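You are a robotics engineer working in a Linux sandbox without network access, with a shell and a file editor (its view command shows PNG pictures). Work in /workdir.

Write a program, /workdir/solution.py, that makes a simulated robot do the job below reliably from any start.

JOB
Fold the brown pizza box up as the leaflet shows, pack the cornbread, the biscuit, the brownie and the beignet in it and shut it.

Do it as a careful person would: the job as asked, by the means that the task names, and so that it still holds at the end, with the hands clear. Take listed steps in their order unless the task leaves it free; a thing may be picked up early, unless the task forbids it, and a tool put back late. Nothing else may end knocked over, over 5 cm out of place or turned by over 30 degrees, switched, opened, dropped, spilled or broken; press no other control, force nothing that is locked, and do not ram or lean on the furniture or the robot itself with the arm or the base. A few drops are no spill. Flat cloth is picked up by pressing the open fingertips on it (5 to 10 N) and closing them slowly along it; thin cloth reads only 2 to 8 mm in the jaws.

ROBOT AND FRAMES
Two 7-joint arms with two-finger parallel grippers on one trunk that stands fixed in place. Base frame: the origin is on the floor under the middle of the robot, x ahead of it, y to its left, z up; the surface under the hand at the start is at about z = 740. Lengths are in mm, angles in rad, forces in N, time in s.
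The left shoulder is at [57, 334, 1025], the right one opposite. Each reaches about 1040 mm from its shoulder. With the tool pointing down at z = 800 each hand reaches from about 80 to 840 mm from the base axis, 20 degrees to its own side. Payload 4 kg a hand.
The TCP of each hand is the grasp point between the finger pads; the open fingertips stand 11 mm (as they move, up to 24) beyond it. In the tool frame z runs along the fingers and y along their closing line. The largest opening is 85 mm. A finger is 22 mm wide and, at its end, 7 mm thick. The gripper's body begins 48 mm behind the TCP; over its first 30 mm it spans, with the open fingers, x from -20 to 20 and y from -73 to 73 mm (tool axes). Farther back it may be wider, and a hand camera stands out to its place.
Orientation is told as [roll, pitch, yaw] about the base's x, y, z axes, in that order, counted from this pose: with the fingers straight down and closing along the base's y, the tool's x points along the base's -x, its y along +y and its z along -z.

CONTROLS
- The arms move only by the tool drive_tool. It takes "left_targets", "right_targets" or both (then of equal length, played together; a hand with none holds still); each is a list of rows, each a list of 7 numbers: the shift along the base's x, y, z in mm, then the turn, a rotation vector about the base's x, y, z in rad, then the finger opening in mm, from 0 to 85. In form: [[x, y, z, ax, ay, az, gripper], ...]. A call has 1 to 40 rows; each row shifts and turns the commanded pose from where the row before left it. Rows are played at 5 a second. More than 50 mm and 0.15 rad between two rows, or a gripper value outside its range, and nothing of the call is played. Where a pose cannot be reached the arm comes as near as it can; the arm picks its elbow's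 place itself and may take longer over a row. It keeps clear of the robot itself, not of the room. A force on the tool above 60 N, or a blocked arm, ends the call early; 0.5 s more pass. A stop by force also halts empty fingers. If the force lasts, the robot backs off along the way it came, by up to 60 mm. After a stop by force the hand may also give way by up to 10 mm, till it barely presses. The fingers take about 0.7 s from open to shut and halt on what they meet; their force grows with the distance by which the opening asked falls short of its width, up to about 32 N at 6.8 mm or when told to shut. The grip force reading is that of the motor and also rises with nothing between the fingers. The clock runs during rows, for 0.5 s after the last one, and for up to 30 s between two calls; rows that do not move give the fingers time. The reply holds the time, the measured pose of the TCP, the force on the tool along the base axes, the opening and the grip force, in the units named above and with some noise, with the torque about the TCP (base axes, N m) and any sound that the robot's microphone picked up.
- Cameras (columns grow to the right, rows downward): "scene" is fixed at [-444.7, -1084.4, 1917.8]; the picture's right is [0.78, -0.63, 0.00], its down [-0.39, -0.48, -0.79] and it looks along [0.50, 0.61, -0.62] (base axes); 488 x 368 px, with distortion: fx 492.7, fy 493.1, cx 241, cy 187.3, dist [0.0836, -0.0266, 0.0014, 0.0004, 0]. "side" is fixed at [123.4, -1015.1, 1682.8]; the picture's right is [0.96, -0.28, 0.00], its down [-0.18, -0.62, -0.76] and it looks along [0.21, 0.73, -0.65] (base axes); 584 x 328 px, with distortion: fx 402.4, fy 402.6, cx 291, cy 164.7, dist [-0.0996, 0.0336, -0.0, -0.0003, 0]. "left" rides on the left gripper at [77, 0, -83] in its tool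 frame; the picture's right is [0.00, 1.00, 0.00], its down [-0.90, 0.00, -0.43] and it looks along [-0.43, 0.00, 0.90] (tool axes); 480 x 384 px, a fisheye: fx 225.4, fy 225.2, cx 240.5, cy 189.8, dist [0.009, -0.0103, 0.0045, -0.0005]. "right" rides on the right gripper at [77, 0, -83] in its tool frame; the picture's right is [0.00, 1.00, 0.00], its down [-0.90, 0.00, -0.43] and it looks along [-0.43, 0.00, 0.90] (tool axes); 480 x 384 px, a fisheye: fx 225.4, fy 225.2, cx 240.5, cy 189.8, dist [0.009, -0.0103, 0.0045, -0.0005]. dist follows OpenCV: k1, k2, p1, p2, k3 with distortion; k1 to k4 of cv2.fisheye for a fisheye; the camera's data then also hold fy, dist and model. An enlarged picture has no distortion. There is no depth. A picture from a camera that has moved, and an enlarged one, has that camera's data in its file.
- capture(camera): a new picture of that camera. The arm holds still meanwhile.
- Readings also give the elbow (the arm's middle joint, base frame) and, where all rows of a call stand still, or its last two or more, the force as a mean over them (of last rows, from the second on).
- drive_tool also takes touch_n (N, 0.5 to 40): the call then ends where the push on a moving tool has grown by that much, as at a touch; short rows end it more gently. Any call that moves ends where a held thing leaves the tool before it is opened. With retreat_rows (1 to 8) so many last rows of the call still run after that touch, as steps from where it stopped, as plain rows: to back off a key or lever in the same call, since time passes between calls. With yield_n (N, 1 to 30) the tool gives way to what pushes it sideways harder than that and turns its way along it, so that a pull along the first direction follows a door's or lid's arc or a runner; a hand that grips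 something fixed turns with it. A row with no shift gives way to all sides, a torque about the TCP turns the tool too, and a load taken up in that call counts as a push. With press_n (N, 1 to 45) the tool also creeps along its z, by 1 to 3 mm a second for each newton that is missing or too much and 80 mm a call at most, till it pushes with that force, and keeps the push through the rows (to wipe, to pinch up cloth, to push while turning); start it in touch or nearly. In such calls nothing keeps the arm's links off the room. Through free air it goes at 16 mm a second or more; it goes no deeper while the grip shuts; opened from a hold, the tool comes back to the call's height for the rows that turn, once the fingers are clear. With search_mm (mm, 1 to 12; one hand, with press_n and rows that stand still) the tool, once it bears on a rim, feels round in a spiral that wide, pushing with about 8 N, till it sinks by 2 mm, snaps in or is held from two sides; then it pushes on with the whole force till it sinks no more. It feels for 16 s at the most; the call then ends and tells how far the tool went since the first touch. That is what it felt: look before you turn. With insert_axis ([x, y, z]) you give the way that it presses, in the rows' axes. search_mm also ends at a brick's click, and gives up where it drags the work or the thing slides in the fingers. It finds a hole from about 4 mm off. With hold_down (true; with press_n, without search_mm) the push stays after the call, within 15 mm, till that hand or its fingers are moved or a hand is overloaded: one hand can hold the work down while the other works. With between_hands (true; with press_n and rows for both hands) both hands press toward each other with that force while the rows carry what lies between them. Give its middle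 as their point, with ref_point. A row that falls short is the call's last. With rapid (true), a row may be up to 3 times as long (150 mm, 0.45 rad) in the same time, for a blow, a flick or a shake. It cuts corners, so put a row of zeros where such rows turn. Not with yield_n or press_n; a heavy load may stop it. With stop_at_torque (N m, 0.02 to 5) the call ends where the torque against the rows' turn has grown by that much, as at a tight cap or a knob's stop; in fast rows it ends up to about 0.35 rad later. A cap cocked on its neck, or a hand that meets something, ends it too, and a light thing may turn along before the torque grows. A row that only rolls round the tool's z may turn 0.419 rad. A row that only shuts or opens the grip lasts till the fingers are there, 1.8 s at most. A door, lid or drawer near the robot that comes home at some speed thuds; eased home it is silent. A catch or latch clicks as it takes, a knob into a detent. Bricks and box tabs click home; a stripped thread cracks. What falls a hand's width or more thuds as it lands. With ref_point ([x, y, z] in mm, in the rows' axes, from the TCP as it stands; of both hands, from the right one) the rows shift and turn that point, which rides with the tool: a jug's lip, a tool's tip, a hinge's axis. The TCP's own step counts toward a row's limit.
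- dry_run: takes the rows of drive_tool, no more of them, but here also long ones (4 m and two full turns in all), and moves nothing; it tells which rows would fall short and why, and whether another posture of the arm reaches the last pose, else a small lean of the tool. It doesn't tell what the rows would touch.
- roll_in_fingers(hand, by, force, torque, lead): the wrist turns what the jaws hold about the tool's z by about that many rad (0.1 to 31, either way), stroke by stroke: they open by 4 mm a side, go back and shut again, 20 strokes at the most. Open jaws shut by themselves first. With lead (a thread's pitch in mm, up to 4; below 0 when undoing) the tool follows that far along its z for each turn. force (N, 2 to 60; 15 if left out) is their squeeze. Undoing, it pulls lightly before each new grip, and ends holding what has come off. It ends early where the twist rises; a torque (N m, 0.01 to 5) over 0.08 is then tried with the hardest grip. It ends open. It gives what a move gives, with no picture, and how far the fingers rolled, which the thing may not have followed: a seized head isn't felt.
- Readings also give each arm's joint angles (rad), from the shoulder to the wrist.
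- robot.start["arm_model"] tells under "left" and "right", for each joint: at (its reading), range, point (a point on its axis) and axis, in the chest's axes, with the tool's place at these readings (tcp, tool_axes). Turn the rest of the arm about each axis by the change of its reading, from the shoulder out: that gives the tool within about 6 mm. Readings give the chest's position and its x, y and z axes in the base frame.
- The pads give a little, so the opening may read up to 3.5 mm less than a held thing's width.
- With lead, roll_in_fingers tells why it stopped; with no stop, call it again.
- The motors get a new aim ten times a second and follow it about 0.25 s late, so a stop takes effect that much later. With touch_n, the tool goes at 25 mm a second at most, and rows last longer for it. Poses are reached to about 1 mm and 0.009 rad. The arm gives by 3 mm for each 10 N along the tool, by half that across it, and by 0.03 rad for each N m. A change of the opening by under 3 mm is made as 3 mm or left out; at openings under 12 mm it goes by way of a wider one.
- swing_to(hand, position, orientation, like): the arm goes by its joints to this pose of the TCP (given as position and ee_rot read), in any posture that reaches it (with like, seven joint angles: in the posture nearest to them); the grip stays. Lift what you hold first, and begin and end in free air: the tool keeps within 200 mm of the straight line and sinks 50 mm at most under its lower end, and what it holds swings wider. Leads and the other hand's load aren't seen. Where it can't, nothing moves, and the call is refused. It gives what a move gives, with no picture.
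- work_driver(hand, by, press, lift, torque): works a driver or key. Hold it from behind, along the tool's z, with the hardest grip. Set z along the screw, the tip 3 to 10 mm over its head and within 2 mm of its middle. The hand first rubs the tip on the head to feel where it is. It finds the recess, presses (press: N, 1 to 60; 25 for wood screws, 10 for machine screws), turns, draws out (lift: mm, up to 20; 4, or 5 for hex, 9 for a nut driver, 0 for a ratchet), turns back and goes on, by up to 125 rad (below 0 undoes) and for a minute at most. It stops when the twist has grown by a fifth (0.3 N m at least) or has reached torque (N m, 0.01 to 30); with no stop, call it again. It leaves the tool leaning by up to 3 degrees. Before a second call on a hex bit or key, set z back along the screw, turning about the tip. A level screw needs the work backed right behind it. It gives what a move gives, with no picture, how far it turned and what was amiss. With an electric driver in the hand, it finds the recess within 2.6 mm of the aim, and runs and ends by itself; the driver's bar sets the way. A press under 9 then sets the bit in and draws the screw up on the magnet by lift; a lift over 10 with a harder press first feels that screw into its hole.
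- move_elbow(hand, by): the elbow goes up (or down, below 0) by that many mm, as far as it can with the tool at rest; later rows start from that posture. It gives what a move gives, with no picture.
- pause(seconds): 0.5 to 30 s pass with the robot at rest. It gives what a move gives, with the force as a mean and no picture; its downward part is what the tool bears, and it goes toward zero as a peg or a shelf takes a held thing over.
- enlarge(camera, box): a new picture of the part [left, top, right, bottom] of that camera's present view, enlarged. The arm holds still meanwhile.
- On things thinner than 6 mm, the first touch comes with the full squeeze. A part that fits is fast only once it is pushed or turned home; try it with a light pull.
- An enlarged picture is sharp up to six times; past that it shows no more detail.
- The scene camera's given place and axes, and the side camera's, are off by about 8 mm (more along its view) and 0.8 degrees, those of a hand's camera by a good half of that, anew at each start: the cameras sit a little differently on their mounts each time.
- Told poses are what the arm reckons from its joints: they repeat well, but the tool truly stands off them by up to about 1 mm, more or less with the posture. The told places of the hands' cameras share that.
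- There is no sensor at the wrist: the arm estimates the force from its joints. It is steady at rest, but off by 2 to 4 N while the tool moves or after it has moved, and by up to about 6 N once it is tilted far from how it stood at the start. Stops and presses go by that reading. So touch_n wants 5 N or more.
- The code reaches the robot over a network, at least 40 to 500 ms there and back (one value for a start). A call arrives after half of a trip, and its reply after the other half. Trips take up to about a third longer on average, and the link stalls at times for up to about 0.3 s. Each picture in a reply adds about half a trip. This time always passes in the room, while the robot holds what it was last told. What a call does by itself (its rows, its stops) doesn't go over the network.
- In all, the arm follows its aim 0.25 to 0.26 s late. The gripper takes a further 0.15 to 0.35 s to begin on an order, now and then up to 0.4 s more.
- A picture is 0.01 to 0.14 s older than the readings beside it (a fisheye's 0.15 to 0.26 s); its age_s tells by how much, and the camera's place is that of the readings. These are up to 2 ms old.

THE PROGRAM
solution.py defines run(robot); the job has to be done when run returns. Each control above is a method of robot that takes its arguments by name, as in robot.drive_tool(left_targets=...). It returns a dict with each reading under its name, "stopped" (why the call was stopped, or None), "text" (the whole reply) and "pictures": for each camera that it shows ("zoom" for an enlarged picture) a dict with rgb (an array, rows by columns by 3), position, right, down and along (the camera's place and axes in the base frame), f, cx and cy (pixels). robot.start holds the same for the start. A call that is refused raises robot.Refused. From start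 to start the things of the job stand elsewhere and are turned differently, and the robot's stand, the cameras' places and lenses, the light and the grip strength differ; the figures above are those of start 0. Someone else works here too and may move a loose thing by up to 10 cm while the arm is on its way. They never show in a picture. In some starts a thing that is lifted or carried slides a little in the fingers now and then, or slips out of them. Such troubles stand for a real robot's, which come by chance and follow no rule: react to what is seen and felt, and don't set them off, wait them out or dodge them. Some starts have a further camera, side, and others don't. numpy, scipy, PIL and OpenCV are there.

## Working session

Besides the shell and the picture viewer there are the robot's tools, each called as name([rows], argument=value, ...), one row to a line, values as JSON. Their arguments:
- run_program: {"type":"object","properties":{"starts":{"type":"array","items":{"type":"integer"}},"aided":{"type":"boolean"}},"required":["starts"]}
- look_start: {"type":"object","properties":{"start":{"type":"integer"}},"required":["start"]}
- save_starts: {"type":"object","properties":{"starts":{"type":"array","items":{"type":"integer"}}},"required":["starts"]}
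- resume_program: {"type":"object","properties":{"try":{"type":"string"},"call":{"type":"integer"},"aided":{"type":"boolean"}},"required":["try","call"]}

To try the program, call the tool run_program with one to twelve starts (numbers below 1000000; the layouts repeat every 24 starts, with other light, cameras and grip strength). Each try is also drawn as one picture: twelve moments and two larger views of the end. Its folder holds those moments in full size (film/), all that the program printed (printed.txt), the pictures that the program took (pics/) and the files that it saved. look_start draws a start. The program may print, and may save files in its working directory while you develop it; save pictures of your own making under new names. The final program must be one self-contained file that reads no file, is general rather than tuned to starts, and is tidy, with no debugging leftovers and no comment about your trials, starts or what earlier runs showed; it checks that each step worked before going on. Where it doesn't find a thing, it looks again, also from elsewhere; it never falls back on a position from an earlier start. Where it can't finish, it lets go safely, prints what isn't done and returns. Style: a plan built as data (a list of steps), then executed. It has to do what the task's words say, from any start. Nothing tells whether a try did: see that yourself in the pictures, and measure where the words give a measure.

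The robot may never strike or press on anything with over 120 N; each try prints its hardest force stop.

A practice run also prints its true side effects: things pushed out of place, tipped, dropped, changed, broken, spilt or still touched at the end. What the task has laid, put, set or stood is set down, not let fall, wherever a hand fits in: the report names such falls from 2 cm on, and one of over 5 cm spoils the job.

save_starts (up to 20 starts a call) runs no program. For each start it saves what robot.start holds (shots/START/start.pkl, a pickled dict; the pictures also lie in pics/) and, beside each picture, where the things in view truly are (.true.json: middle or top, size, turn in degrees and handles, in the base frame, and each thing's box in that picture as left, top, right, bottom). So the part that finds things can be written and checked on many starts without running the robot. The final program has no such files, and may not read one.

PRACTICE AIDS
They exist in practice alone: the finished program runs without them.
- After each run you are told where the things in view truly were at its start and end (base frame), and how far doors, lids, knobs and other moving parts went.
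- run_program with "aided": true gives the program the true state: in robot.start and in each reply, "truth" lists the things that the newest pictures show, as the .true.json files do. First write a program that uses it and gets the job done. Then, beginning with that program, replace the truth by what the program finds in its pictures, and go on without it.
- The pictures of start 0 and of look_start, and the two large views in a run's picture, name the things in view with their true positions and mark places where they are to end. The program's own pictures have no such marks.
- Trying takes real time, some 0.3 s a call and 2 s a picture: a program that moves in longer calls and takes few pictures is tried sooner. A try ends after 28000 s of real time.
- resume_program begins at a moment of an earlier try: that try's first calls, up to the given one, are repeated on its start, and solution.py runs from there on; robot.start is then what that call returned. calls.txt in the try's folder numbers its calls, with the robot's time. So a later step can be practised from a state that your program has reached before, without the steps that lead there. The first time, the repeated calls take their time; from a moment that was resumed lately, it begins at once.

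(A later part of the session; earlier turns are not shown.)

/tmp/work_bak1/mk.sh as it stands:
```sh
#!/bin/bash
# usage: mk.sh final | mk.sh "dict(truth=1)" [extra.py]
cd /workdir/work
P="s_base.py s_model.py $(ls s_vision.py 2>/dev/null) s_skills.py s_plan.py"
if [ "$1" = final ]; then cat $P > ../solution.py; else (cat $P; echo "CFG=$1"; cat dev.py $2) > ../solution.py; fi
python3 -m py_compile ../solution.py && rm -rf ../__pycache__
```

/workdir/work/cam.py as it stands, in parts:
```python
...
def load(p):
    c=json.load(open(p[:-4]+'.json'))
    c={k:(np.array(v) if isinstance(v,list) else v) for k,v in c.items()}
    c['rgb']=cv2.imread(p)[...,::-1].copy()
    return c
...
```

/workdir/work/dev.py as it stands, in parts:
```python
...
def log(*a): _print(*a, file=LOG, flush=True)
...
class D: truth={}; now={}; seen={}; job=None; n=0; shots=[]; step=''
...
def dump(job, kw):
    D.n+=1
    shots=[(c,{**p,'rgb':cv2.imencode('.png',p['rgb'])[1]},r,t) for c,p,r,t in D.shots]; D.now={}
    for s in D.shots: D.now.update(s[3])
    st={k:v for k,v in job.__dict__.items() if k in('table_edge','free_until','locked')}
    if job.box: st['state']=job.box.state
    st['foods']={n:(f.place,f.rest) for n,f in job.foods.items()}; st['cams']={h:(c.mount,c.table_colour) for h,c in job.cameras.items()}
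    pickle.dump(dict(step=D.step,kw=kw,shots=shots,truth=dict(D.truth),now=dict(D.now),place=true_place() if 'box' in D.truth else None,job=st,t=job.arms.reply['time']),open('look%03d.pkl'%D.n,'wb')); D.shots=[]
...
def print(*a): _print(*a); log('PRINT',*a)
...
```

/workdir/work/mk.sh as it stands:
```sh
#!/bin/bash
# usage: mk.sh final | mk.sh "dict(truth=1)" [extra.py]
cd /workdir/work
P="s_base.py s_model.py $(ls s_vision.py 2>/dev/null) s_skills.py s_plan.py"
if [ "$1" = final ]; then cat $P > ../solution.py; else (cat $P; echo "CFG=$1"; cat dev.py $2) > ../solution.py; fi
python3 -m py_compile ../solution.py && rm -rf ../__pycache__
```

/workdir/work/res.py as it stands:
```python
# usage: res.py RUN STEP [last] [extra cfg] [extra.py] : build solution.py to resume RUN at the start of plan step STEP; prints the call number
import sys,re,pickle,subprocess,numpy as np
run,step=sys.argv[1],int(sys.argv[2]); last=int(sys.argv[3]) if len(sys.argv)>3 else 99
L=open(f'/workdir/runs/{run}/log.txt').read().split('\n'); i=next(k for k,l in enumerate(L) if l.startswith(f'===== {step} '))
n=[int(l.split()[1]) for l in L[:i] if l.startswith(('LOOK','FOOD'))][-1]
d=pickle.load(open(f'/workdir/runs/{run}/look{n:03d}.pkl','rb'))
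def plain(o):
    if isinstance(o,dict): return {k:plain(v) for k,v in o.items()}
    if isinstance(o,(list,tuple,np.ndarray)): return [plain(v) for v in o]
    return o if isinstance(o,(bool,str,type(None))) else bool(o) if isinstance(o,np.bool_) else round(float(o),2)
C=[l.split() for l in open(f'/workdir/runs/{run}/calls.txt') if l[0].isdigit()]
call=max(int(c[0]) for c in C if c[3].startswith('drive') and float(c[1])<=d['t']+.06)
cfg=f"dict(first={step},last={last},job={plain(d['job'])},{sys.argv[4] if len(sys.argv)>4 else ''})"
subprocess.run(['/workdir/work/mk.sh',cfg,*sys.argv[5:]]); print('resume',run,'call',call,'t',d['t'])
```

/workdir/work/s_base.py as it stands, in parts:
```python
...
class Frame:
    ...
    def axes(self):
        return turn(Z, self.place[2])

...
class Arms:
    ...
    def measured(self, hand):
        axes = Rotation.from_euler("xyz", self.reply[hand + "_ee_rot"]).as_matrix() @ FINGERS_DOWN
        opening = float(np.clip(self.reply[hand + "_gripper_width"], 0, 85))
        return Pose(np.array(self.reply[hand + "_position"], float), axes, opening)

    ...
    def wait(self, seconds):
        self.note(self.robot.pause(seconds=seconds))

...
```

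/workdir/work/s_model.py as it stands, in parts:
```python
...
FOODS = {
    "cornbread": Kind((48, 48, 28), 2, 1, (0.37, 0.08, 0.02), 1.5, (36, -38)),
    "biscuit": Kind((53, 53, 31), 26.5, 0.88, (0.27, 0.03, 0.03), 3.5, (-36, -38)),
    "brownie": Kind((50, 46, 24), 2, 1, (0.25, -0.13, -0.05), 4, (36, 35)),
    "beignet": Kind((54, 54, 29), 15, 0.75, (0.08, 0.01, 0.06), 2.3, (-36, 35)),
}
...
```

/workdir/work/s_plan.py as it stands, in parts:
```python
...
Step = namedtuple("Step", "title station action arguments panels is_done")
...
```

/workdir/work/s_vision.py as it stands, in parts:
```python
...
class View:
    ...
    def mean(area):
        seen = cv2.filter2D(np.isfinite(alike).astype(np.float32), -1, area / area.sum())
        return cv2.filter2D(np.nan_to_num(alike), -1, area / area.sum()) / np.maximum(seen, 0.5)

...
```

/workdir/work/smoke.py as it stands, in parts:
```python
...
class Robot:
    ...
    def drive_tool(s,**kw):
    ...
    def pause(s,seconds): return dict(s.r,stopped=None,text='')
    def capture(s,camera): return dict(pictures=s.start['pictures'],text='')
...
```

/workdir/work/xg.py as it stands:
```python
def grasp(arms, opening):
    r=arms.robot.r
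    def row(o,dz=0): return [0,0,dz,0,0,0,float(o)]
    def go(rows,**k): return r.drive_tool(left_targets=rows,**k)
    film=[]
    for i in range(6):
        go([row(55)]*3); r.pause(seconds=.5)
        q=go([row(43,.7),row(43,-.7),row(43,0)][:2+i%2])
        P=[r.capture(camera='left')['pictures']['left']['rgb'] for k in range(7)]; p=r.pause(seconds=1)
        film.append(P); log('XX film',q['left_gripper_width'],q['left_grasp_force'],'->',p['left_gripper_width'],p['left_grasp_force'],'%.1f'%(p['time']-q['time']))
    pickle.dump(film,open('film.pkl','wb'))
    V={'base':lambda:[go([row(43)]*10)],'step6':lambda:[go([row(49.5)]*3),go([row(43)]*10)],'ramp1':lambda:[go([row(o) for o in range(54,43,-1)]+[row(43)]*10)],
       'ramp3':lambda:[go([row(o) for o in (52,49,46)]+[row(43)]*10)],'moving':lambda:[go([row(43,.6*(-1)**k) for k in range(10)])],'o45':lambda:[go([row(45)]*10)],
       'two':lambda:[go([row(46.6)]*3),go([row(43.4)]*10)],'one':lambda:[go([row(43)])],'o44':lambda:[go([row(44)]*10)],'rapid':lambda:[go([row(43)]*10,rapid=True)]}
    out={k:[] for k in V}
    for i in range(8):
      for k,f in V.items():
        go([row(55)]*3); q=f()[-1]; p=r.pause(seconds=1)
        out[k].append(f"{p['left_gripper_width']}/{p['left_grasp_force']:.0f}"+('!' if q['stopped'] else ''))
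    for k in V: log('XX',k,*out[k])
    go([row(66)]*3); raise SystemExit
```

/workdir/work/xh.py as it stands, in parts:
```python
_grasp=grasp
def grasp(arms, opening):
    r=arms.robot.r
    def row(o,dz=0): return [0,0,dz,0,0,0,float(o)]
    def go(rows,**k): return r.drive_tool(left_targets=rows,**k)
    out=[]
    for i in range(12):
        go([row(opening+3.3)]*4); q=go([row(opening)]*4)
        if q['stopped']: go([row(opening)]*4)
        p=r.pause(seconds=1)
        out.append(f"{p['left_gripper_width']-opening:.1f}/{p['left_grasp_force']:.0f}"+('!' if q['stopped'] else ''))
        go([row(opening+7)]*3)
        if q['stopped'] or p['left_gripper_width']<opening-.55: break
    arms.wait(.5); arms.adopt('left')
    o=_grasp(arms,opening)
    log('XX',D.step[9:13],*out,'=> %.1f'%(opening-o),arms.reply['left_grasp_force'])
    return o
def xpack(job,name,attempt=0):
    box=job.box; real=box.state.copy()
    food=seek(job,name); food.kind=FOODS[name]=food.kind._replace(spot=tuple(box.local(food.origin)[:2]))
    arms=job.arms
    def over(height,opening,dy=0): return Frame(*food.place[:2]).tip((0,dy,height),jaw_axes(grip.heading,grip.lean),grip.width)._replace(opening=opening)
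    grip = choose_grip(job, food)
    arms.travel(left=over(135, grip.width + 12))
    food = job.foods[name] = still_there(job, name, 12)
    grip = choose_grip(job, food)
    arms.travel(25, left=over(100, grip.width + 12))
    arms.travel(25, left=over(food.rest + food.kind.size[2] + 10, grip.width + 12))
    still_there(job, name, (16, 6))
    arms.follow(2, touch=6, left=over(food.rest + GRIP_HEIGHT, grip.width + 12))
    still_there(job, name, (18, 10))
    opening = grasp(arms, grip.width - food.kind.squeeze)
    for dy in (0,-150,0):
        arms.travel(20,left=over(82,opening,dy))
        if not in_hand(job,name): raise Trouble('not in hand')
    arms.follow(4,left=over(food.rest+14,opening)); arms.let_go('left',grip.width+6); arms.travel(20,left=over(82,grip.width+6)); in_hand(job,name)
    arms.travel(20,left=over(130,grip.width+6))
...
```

```bash
cd /workdir/work; python3 - <<'EOF'
s=open('xh.py').read()
a=s.index('def xpack')
open('xbase.py','w').write('\n'+s[a:])
open('xi.py','w').write('''
def grasp(arms, opening):
    r=arms.robot.r; y=arms.aim['left'].axes[:,1]
    def row(o,dy=0,dz=0): return [*(y*dy+Z*dz).tolist(),0,0,0,float(o)]
    def go(rows,**k): return r.drive_tool(left_targets=rows,**k)
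    series=[]
    for i in range(16):
        go([row(80,(1.5 if i%2 else -1.5),-.6)]+[row(80)]*2); t0=r.pause(seconds=.5)['time']
        q=go([row(opening,0,.6)]); S=[q]
        for k in range(40):
            S.append(r.dry_run(left_targets=[row(opening)]))
            if 'left_gripper_width' not in S[-1]:
                log('XX nokeys',S[-1].keys(),S[-1]['text'][:300]); raise SystemExit
        series.append((opening,bool(q['stopped']),[(p['time']-t0,p['left_gripper_width'],p['left_grasp_force']) for p in S]))
    pickle.dump(series,open('series_%s.pkl'%D.step[9:13],'wb'))
    go([row(opening+10,0)]*3); go([row(opening+10,0,20)]*5); arms.wait(.5); arms.aim['left']=arms.measured('left')
    raise Skip
class Skip(Exception): pass
'''+s[a:]+'''
_xp=xpack
def xp2(job,name,attempt=0):
    try: _xp(job,name)
    except Skip: pass
PLAN=PLAN[:2]+[Step('pack the '+n,None,xp2,[n],(),lambda j:True) for n in FOODS]
''')
EOF
./mk.sh "dict()" xi.py; grep -n "grasp\|^ t" ../runs/045_start70/log.txt | sed -n 1,22p | cut -c1-90; sed -n 18,34p ../runs/045_start70/calls.txt
```

```text
2: t6 tra unwind:221 l[502,209,241] F[-1,-0,1] w0/35 | beig(417,124,764,0) bisc(332,113,76
3: t11 tra unwind:221 r[522,-149,230] F[-1,-1,2] w0/34 | 
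4: t13 tra survey:1183 l[350,60,300] F[0,1,-0] w0/35 r[350,-260,300] F[-2,1,0] w0/33 | 
5: t15 tra survey:1183 l[440,-5,259] F[-2,1,1] w0/36 r[441,-325,260] F[-2,1,2] w0/33 | 
6: t17 tra survey:1187 l[446,-95,170] F[-1,0,-0] w0/35 r[285,-370,170] F[-0,-1,1] w0/33 | 
7: t21 tra survey:1190 l[457,-175,175] F[-1,0,1] w0/36 r[335,-387,175] F[-2,0,-0] w0/33 | 
12: t26 tra park:1442 r[105,-246,270] F[-2,-1,1] w0/33 | 
15: t29 tra seek:1002 l[-286,275,190] F[-0,0,0] w0/35 | 
18: t31 tra xpack:1428 l[-300,302,138] F[-1,-1,1] w60/0 | 
21: t33 tra xpack:1431 l[-300,300,102] F[-1,-1,2] w60/0 | 
22: t34 tra xpack:1432 l[-301,301,51] F[-2,0,2] w60/0 | 
24: t38  xpack:1434 l[-300,300,23] F[-1,-0,2] w60/0 | 
26: t110 gra grasp:1418 l[-300,300,21] F[-2,-0,3] w54/0 | corn(320,197,764,0)
27: t111 set grasp:1051 l[-300,300,20] F[-2,-0,3] w50/0 | 
28: t112 set grasp:1052 l[-300,300,20] F[-2,-0,4] w46/6 | 
29: t113 gra grasp:1055 l[-300,300,20] F[-2,-0,4] w46/6 | 
30: t114 gra grasp:1055 l[-300,300,20] F[-2,-0,4] w46/5 | 
31: t115 gra grasp:1055 l[-300,300,20] F[-2,-1,4] w46/6 | 
33: t117 tra xpack:1438 l[-301,301,82] F[-2,-1,0] w46/6 | corn(320,198,826,1)
35: t119 tra xpack:1438 l[-226,170,82] F[-3,0,0] w46/6 | corn(320,47,826,0)
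37: t122 tra xpack:1438 l[-301,300,82] F[-1,-1,1] w46/6 | corn(320,198,826,0)
39: t126  xpack:1440 l[-300,301,23] F[-2,0,2] w46/6 | corn(321,197,767,0)
18 31.2 s drive_tool
19 31.2 s capture
20 32.6 s drive_tool
21 34.0 s drive_tool
22 34.0 s capture
23 37.9 s drive_tool
24 37.9 s capture
25 40.0 s drive_tool
26 41.3 s drive_tool
27 42.9 s pause
28 44.4 s drive_tool
29 45.8 s drive_tool
30 47.1 s drive_tool
31 48.8 s pause
32 50.1 s drive_tool
33 51.5 s drive_tool
34 52.9 s drive_tool
```

```bash
cd /workdir/work; python3 res.py 045_start70 1 99 "" xi.py
```

```text
resume 045_start70 call 12 t 20.7
```

resume_program(try="045_start70", call=12, aided=true)

```text
start 70: the program ran to its end; ended at 41 s after 14 calls; force stops 0; side effects: cornbread is still touched; picture: runs/046_start70/film.png
truly, at the start (base frame, mm): brown pizza box middle [432.0, -214.0, 741.0], turned 150.0 degrees; cornbread middle [321.0, 197.0, 764.0], turned -78.0 degrees; brown pizza box inside top [431.0, -215.0, 743.0], turned 150.0 degrees; biscuit middle [332.0, 113.0, 765.0], turned -82.0 degrees; brownie middle [405.0, 208.0, 762.0], turned -85.0 degrees; beignet middle [417.0, 124.0, 764.0], turned -75.0 degrees; box leaflet middle [588.0, 229.0, 873.0], turned -90.0 degrees; brown pizza box front wall middle [491.0, -110.0, 741.0], turned to -0.0 degrees (shut 90.0, open 0.0); brown pizza box wall top middle [506.0, -84.0, 741.0], turned to -0.0 degrees (shut 90.0, open 0.0); brown pizza box left front ear middle [589.0, -169.0, 741.0], turned to -0.0 degrees (shut 90.0, open 0.0); brown pizza box inner wall middle [521.0, -57.0, 741.0], turned to -0.0 degrees (shut 90.0, open 0.0); brown pizza box left side middle [531.0, -271.0, 741.0], turned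 to -0.0 degrees (shut 90.0, open 0.0); blue serving board middle [369.0, 161.0, 745.0], turned -82.0 degrees; brown pizza box right front ear middle [391.0, -55.0, 741.0], turned to -0.0 degrees (shut 90.0, open 0.0); brown pizza box right side middle [333.0, -157.0, 741.0], turned to 0.0 degrees (shut 90.0, open 0.0); brown pizza box back wall middle [372.0, -317.0, 741.0], turned to -0.0 degrees (shut 90.0, open 0.0)
truly, at the end (base frame, mm): brown pizza box middle [432.0, -214.0, 741.0], turned 150.0 degrees; cornbread middle [320.0, 196.0, 764.0], turned -78.0 degrees; brown pizza box inside top [431.0, -215.0, 743.0], turned 150.0 degrees; biscuit middle [332.0, 113.0, 765.0], turned -82.0 degrees; brownie middle [405.0, 208.0, 762.0], turned -85.0 degrees; beignet middle [417.0, 124.0, 764.0], turned -75.0 degrees; blue serving board middle [369.0, 161.0, 745.0], turned -82.0 degrees; brown pizza box right front ear middle [391.0, -55.0, 741.0], turned to -0.0 degrees (shut 90.0, open 0.0); box leaflet middle [588.0, 229.0, 873.0], turned -90.0 degrees; brown pizza box left lid wing middle [404.0, -471.0, 741.0], turned to 0.0 degrees (shut 90.0, open 0.0); brown pizza box lid middle [316.0, -416.0, 741.0], turned to 0.0 degrees (shut 90.0, open 0.0); brown pizza box left back ear middle [472.0, -373.0, 741.0], turned to 0.0 degrees (shut 90.0, open 0.0); brown pizza box lid flap middle [261.0, -511.0, 741.0], turned to 0.0 degrees (shut 90.0, open 0.0); brown pizza box inner wall middle [521.0, -57.0, 741.0], turned to -0.0 degrees (shut 90.0, open 0.0); brown pizza box back wall middle [372.0, -317.0, 741.0], turned to -0.0 degrees (shut 90.0, open 0.0); brown pizza box wall top middle [506.0, -84.0, 741.0], turned to -0.0 degrees (shut 90.0, open 0.0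)
truly, parts that move: brown pizza box front wall turns from 90 (shut) to 0 (open) degrees: -0 at the start, -0 to -0 on the way, -0 at the end; brown pizza box wall top turns from 90 (shut) to 0 (open) degrees: -0 at the start, -0 to -0 on the way, -0 at the end; brown pizza box left front ear turns from 90 (shut) to 0 (open) degrees: -0 at the start, -0 to -0 on the way, -0 at the end; brown pizza box inner wall turns from 90 (shut) to 0 (open) degrees: -0 at the start, -0 to -0 on the way, -0 at the end; brown pizza box left side turns from 90 (shut) to 0 (open) degrees: -0 at the start, -0 to -0 on the way, -0 at the end; brown pizza box right front ear turns from 90 (shut) to 0 (open) degrees: -0 at the start, -0 to -0 on the way, -0 at the end; brown pizza box right side turns from 90 (shut) to 0 (open) degrees: 0 at the start, 0 to 0 on the way, 0 at the end; brown pizza box back wall turns from 90 (shut) to 0 (open) degrees: -0 at the start, -0 to -0 on the way, -0 at the end
```

```bash
cd /workdir/runs; ls 046*; grep -E "XX|PRINT|Error" 046*/log.txt | cut -c1-400
```

```text
calls.txt
film
film.png
log.txt
look001.pkl
look002.pkl
look003.pkl
look004.pkl
pics
printed.txt
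solution.py
XX nokeys dict_keys(['stopped', 'text', 'every row is in reach', 'truth', 'pictures']) every row is in reach
```

```bash
cd /workdir/work; python3 - <<'EOF'
import pickle
d=pickle.load(open('/workdir/runs/046_start70/look004.pkl','rb')); print(d['shots'][0][2].keys())
s=open('xi.py').read()
s=s.replace("range(16)","range(10)").replace("range(40)","range(22)").replace("r.dry_run(left_targets=[row(opening)])","r.capture(camera='scene')")
open('xi.py','w').write(s)
EOF
python3 res.py 045_start70 1 99 "" xi.py; df -h /workdir | tail -1
```

```text
dict_keys([])
resume 045_start70 call 12 t 20.7
/dev/vda        252G  3.9G   78G   5% /
```

```bash
cd /workdir/work; python3 - <<'EOF'
s=open('xi.py').read()
a=s.index("    series=[]"); b=s.index("    pickle.dump(series")
s=s[:a]+'''    series=[]
    for i in range(10):
        go([row(70,(1.5 if i%2 else -1.5),-.6)]+[row(70)]*2)
        q=go([row(opening,0,.6)]); S=[r.capture(camera='left') for k in range(20)]; p=r.pause(seconds=.5)
        if not i: log('XX',S[0]['text'][:300].replace('\\n','|'),list(S[0]))
        log('XX',D.step[9:13],q['left_gripper_width'],q['left_grasp_force'],q['stopped'],'%.2f'%(p['time']-q['time']),p['left_gripper_width'],p['left_grasp_force'])
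        series.append([(s['pictures']['left']['rgb'][200:330,140:340],s['pictures']['left'].get('age_s')) for s in S])
'''+s[b:]
open('xi.py','w').write(s)
EOF
python3 res.py 045_start70 1 99 "" xi.py
```

```text
resume 045_start70 call 12 t 20.7
```

resume_program(try="045_start70", call=12, aided=false)

```text
start 70: the program ran to its end; ended at 300 s after 969 calls; force stops 0; side effects: none; picture: runs/047_start70/film.png
truly, at the start (base frame, mm): brown pizza box middle [432.0, -214.0, 741.0], turned 150.0 degrees; cornbread middle [321.0, 197.0, 764.0], turned -78.0 degrees; brown pizza box inside top [431.0, -215.0, 743.0], turned 150.0 degrees; biscuit middle [332.0, 113.0, 765.0], turned -82.0 degrees; brownie middle [405.0, 208.0, 762.0], turned -85.0 degrees; beignet middle [417.0, 124.0, 764.0], turned -75.0 degrees; box leaflet middle [588.0, 229.0, 873.0], turned -90.0 degrees; brown pizza box front wall middle [491.0, -110.0, 741.0], turned to -0.0 degrees (shut 90.0, open 0.0); brown pizza box wall top middle [506.0, -84.0, 741.0], turned to -0.0 degrees (shut 90.0, open 0.0); brown pizza box left front ear middle [589.0, -169.0, 741.0], turned to -0.0 degrees (shut 90.0, open 0.0); brown pizza box inner wall middle [521.0, -57.0, 741.0], turned to -0.0 degrees (shut 90.0, open 0.0); brown pizza box left side middle [531.0, -271.0, 741.0], turned to -0.0 degrees (shut 90.0, open 0.0); blue serving board middle [369.0, 161.0, 745.0], turned -82.0 degrees; brown pizza box right front ear middle [391.0, -55.0, 741.0], turned to -0.0 degrees (shut 90.0, open 0.0); brown pizza box right side middle [333.0, -157.0, 741.0], turned to 0.0 degrees (shut 90.0, open 0.0); brown pizza box back wall middle [372.0, -317.0, 741.0],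 turned to -0.0 degrees (shut 90.0, open 0.0)
truly, at the end (base frame, mm): brown pizza box middle [432.0, -214.0, 741.0], turned 150.0 degrees; cornbread middle [320.0, 198.0, 764.0], turned -78.0 degrees; brown pizza box inside top [431.0, -215.0, 743.0], turned 150.0 degrees; biscuit middle [332.0, 113.0, 765.0], turned -83.0 degrees; brownie middle [404.0, 208.0, 762.0], turned -85.0 degrees; beignet middle [416.0, 124.0, 764.0], turned -75.0 degrees; blue serving board middle [369.0, 161.0, 745.0], turned -82.0 degrees; box leaflet middle [588.0, 229.0, 873.0], turned -90.0 degrees; brown pizza box right front ear middle [391.0, -55.0, 741.0], turned to -0.0 degrees (shut 90.0, open 0.0); brown pizza box inner wall middle [521.0, -57.0, 741.0], turned to -0.0 degrees (shut 90.0, open 0.0); brown pizza box wall top middle [506.0, -84.0, 741.0], turned to -0.0 degrees (shut 90.0, open 0.0); brown pizza box front wall middle [491.0, -110.0, 741.0], turned to -0.0 degrees (shut 90.0, open 0.0); brown pizza box left lid wing middle [404.0, -471.0, 741.0], turned to 0.0 degrees (shut 90.0, open 0.0); brown pizza box lid middle [316.0, -416.0, 741.0], turned to 0.0 degrees (shut 90.0, open 0.0); brown pizza box left back ear middle [472.0, -373.0, 741.0], turned to 0.0 degrees (shut 90.0, open 0.0); brown pizza box lid flap middle [261.0, -511.0, 741.0], turned to 0.0 degrees (shut 90.0, open 0.0)
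truly, parts that move: brown pizza box front wall turns from 90 (shut) to 0 (open) degrees: -0 at the start, -0 to -0 on the way, -0 at the end; brown pizza box wall top turns from 90 (shut) to 0 (open) degrees: -0 at the start, -0 to -0 on the way, -0 at the end; brown pizza box left front ear turns from 90 (shut) to 0 (open) degrees: -0 at the start, -0 to -0 on the way, -0 at the end; brown pizza box inner wall turns from 90 (shut) to 0 (open) degrees: -0 at the start, -0 to -0 on the way, -0 at the end; brown pizza box left side turns from 90 (shut) to 0 (open) degrees: -0 at the start, -0 to -0 on the way, -0 at the end; brown pizza box right front ear turns from 90 (shut) to 0 (open) degrees: -0 at the start, -0 to -0 on the way, -0 at the end; brown pizza box right side turns from 90 (shut) to 0 (open) degrees: 0 at the start, 0 to 0 on the way, 0 at the end; brown pizza box back wall turns from 90 (shut) to 0 (open) degrees: -0 at the start, -0 to -0 on the way, -0 at the end
The box is folded, packed and shut.
```

```bash
cd /workdir/runs; ls 047*; grep -E "XX|PRINT|Error" 047*/log.txt | cut -c1-200
```

```text
calls.txt
film
film.png
log.txt
look001.pkl
look002.pkl
look003.pkl
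look004.pkl
look005.pkl
look006.pkl
look007.pkl
look008.pkl
look009.pkl
look010.pkl
look011.pkl
look012.pkl
look013.pkl
look014.pkl
look015.pkl
look016.pkl
pics
printed.txt
series_beig.pkl
series_bisc.pkl
series_brow.pkl
series_corn.pkl
solution.py
XX taken ['stopped', 'text', 'taken', 'pictures']
XX corn 46.7 3.0 None 2.90 47.2 2.4
XX corn 46.1 6.3 None 3.00 46.4 5.8
XX corn 47.2 1.4 None 3.10 47.2 1.7
XX corn 47.2 2.0 None 2.90 47.2 2.9
XX corn 47.2 1.7 None 2.90 47.2 1.3
XX corn 47.2 2.5 None 3.10 47.2 2.7
XX corn 47.2 1.4 None 2.90 47.2 1.2
XX corn 47.2 2.6 None 2.90 47.2 3.0
XX corn 47.2 1.7 None 2.90 47.2 1.3
XX corn 47.2 2.0 None 3.00 47.2 2.7
XX taken ['stopped', 'text', 'taken', 'pictures']
XX bisc 50.9 4.4 None 2.90 50.9 4.2
XX bisc 50.9 3.9 None 2.90 50.9 4.4
XX bisc 50.9 4.1 None 2.80 50.9 4.3
XX bisc 50.4 15.9 None 2.90 49.6 0.0
XX bisc 49.6 0.1 None 2.90 49.6 0.1
XX bisc 49.6 0.0 None 2.90 49.6 0.0
XX bisc 49.6 0.1 None 2.90 49.6 0.0
XX bisc 49.6 0.0 None 2.90 49.6 0.0
XX bisc 49.6 0.1 None 2.90 49.6 0.1
XX bisc 49.6 0.0 None 2.80 49.6 0.1
XX taken ['stopped', 'text', 'taken', 'pictures']
XX brow 42.4 1.9 None 2.80 42.4 2.3
XX brow 41.3 2.0 None 3.00 41.3 2.5
XX brow 41.6 1.4 None 2.90 41.6 2.5
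XX brow 40.8 2.5 None 2.80 40.8 2.3
XX brow 41.9 1.5 None 2.90 42.4 1.8
XX brow 40.8 2.0 None 3.00 40.8 2.4
XX brow 41.9 1.7 None 2.90 42.4 2.1
XX brow 41.3 3.4 None 3.00 41.3 2.5
XX brow 40.8 2.2 None 2.90 40.8 2.3
XX brow 42.4 1.4 None 2.90 42.4 1.6
XX taken ['stopped', 'text', 'taken', 'pictures']
XX beig 52.5 3.4 None 2.90 52.8 3.5
XX beig 52.0 0.0 stopped in row 1 (left hand): the held thing left the tool; the commanded pose is now the measured one 2.90 52.0 0.0
XX beig 52.0 0.2 None 2.90 52.0 0.2
XX beig 52.0 0.2 None 2.90 52.0 0.0
XX beig 52.0 0.1 None 3.10 52.0 0.1
XX beig 52.0 0.1 None 3.00 52.0 0.1
XX beig 52.0 0.0 None 2.90 52.0 0.1
XX beig 52.0 0.0 None 2.80 52.0 0.0
XX beig 52.0 0.1 None 2.90 52.0 0.1
XX beig 52.0 0.1 None 2.90 52.0 0.0
PRINT The box is folded, packed and shut.
```

```bash
cd /workdir/work; cat > ky.py <<'EOF'
import pickle,numpy as np,cv2
rows=[]
for n,ks in (('bisc',(2,3)),('beig',(0,1)),('corn',(0,1))):
    S=pickle.load(open(f'/workdir/runs/047_start70/series_{n}.pkl','rb'))
    for k in ks:
        rows.append(np.hstack([cv2.resize(im,None,fx=1,fy=1) for im,a in S[k][:7]]))
        print(n,k,[a for im,a in S[k][:7]])
cv2.imwrite('m.png',np.vstack(rows)[...,::-1])
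EOF
python3 ky.py
```

```text
bisc 2 [0.171, 0.194, 0.184, 0.174, 0.184, 0.174, 0.197]
bisc 3 [0.181, 0.171, 0.175, 0.165, 0.165, 0.188, 0.178]
beig 0 [0.187, 0.187, 0.177, 0.167, 0.19, 0.18, 0.17]
beig 1 [0.167, 0.191, 0.181, 0.18, 0.17, 0.194, 0.194]
corn 0 [0.171, 0.185, 0.171, 0.184, 0.174, 0.164, 0.164]
corn 1 [0.185, 0.175, 0.185, 0.175, 0.165, 0.168, 0.168]
```

View /workdir/work/m.png

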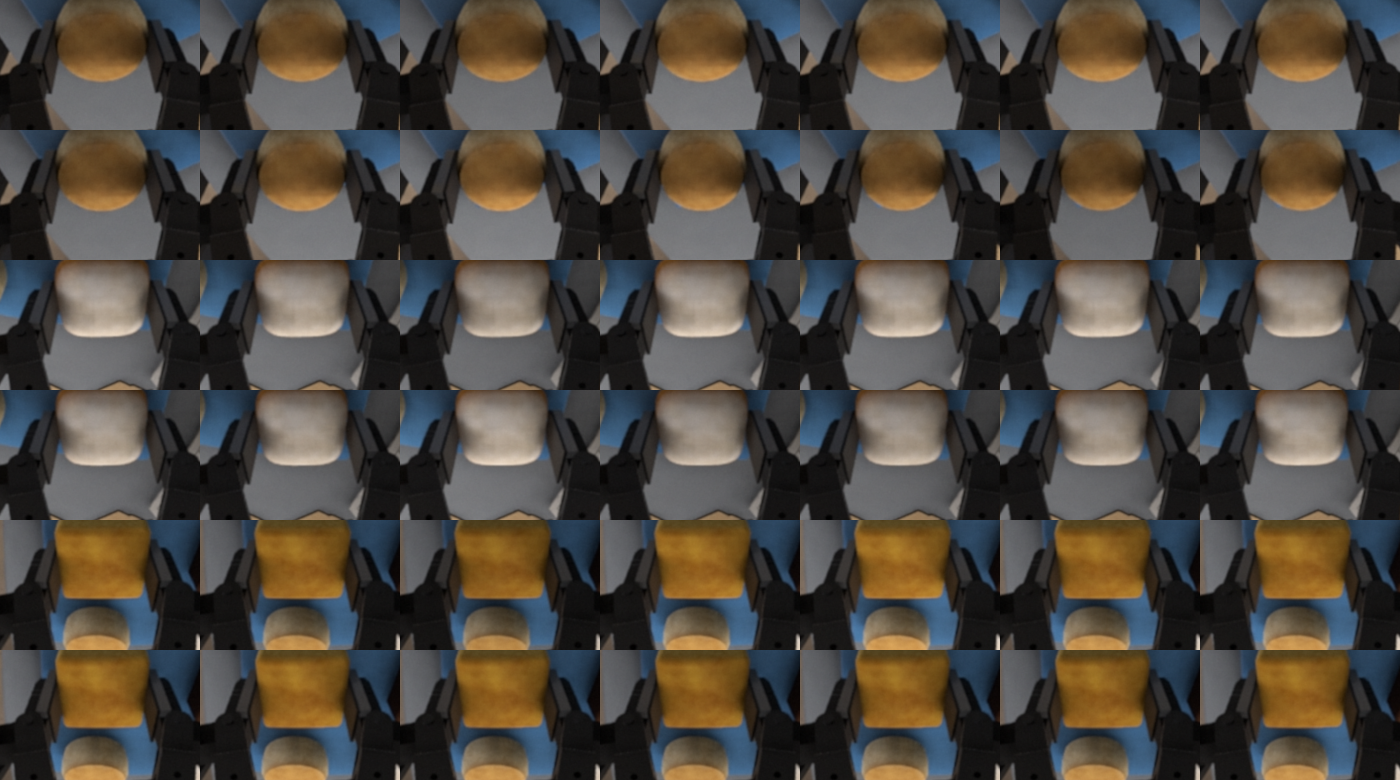

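```bash
cd /workdir/work; cat > ky.py <<'EOF'
import pickle,numpy as np,cv2
def gap(im):
    g=im.astype(float).sum(2)[100:112].mean(0); c=100
    def edge(p):
        i=np.argmax(p<110); return i-1+(p[i-1]-110)/(p[i-1]-p[i])
    return edge(g[c:])+edge(g[c::-1])
for n,ks in (('bisc',(1,2,3,4)),('beig',(0,1,2)),('brow',(0,3,5))):
    S=pickle.load(open(f'/workdir/runs/047_start70/series_{n}.pkl','rb'))
    ref=gap(S[ks[0]][-1][0])
    for k in ks: print(n,k,' '.join('%.1f'%((gap(im)-ref)/2.2) for im,a in S[k]))
EOF
python3 ky.py
```

```text
bisc 1 0.1 -0.1 1.5 -0.0 1.4 -0.0 -0.2 0.1 1.5 1.5 0.0 -0.1 1.8 1.6 1.7 1.9 -0.0 1.6 1.6 0.0
bisc 2 -0.0 1.4 0.0 1.7 1.6 1.6 1.6 1.7 1.5 0.0 1.8 1.8 1.6 1.7 1.7 1.6 1.5 1.5 1.4 1.6
bisc 3 -0.5 -0.2 0.7 -1.9 -3.1 -4.0 -4.4 -3.4 3.9 4.1 3.8 4.0 -1.1 -0.7 -1.0 -1.0 -0.9 -1.1 -1.1 -0.8
bisc 4 -0.6 -0.7 -0.3 -1.1 -0.9 -1.0 -0.8 -1.0 -0.8 -0.4 -1.1 -1.2 -0.8 -0.3 -1.0 -1.0 -1.1 0.8 -1.0 -0.7
beig 0 0.4 0.3 -1.1 0.4 0.3 0.3 0.2 0.2 0.2 -1.2 0.4 0.3 0.2 -1.2 0.3 0.0 0.3 0.1 0.5 0.0
beig 1 0.1 0.1 0.3 -0.1 -0.1 -0.1 0.1 0.1 0.0 -0.1 -0.1 -0.0 0.3 0.2 0.2 0.0 -0.1 0.1 0.2 0.1
beig 2 0.1 0.1 0.0 0.2 0.1 0.1 0.1 -1.3 0.1 -0.0 0.1 0.3 0.2 0.2 0.5 -1.3 0.0 -1.3 0.3 0.0
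brow 0 0.1 -0.1 -0.1 0.1 0.3 -0.1 0.1 -0.1 0.1 0.2 0.0 0.0 0.4 0.1 -0.1 0.2 0.0 0.3 0.0 0.0
brow 3 -1.1 -1.3 -1.2 -1.0 -1.3 -1.0 -1.1 -1.3 -1.0 -1.5 -1.0 -1.2 -1.1 -1.0 -1.3 -1.0 -1.1 -0.9 -1.3 -1.4
brow 5 -1.4 -1.5 -1.3 -1.0 -1.0 -1.2 -1.3 -1.2 -1.2 -1.2 -1.2 -1.4 -1.1 -1.5 -1.0 -1.1 -1.2 -1.4 -1.1 -0.8
```

```bash
cd /workdir/work
python3 - <<'EOF'
s=open('xi.py').read()
a=s.index("class Skip")
open('xj.py','w').write('''
def grasp(arms, o):
    r=arms.robot.r; y=arms.aim['left'].axes[:,1]; w=o+FOODS[D.step[9:]].squeeze
    def row(o,dy=0,dz=0,a=0): return [*(y*dy+Z*dz).tolist(),0,0,float(np.radians(a)),float(o)]
    def go(rows,**k): return r.drive_tool(left_targets=rows,**k)
    N=11
    V={'centred':(0,0,lambda:[go([row(o)]*N)]),
       'shift':(2.5,0,lambda:[go([row(o)]*N)]),
       'turn':(0,5,lambda:[go([row(o)]*N)]),
       'two':(2.5,5,lambda:[go([row(o+3.3)]*4),go([row(o)]*N)]),
       'first':(2.5,5,lambda:[go([row(o+3.3)]*N)]),
       'twoc':(0,0,lambda:[go([row(o+3.3)]*4),go([row(o)]*N)]),
       'more':(0,0,lambda:[go([row(o-1.5)]*N)]),
       'ramp':(0,0,lambda:[go([row(o+k) for k in (9,6,3)]+[row(o)]*N)]),
       'moving':(0,0,lambda:[go([row(o,0,.5*(-1)**k) for k in range(12)])]),
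       }
    out={k:[] for k in V}; s=1; t=1
    for i in range(7):
        for k,(dy,a,f) in V.items():
            if dy: s=-s
            if a: t=-t
            go([row(w+12)]*2+[row(w+12,dy*s,0,a*t)])
            Q=f(); q=Q[-1]
            out[k].append((any(bool(q['stopped']) for q in Q),[(q['stopped'] or '')[:18] for q in Q],round(q['left_gripper_width']-o,1),q['left_grasp_force']))
    pickle.dump(out,open('ev_%s.pkl'%D.step[9:13],'wb'))
    go([row(o+12,0)]*3); go([row(o+12,0,20)]*5); arms.wait(.5); arms.aim['left']=arms.measured('left')
    raise Skip
'''+s[a:].replace("for n in FOODS]\n","for n in FOODS if n!='biscuit']\n"))
EOF
./mk.sh "dict()" xj.py; python3 smoke.py | tail -2
```

```text
The box is folded, packed and shut.
448 calls
```

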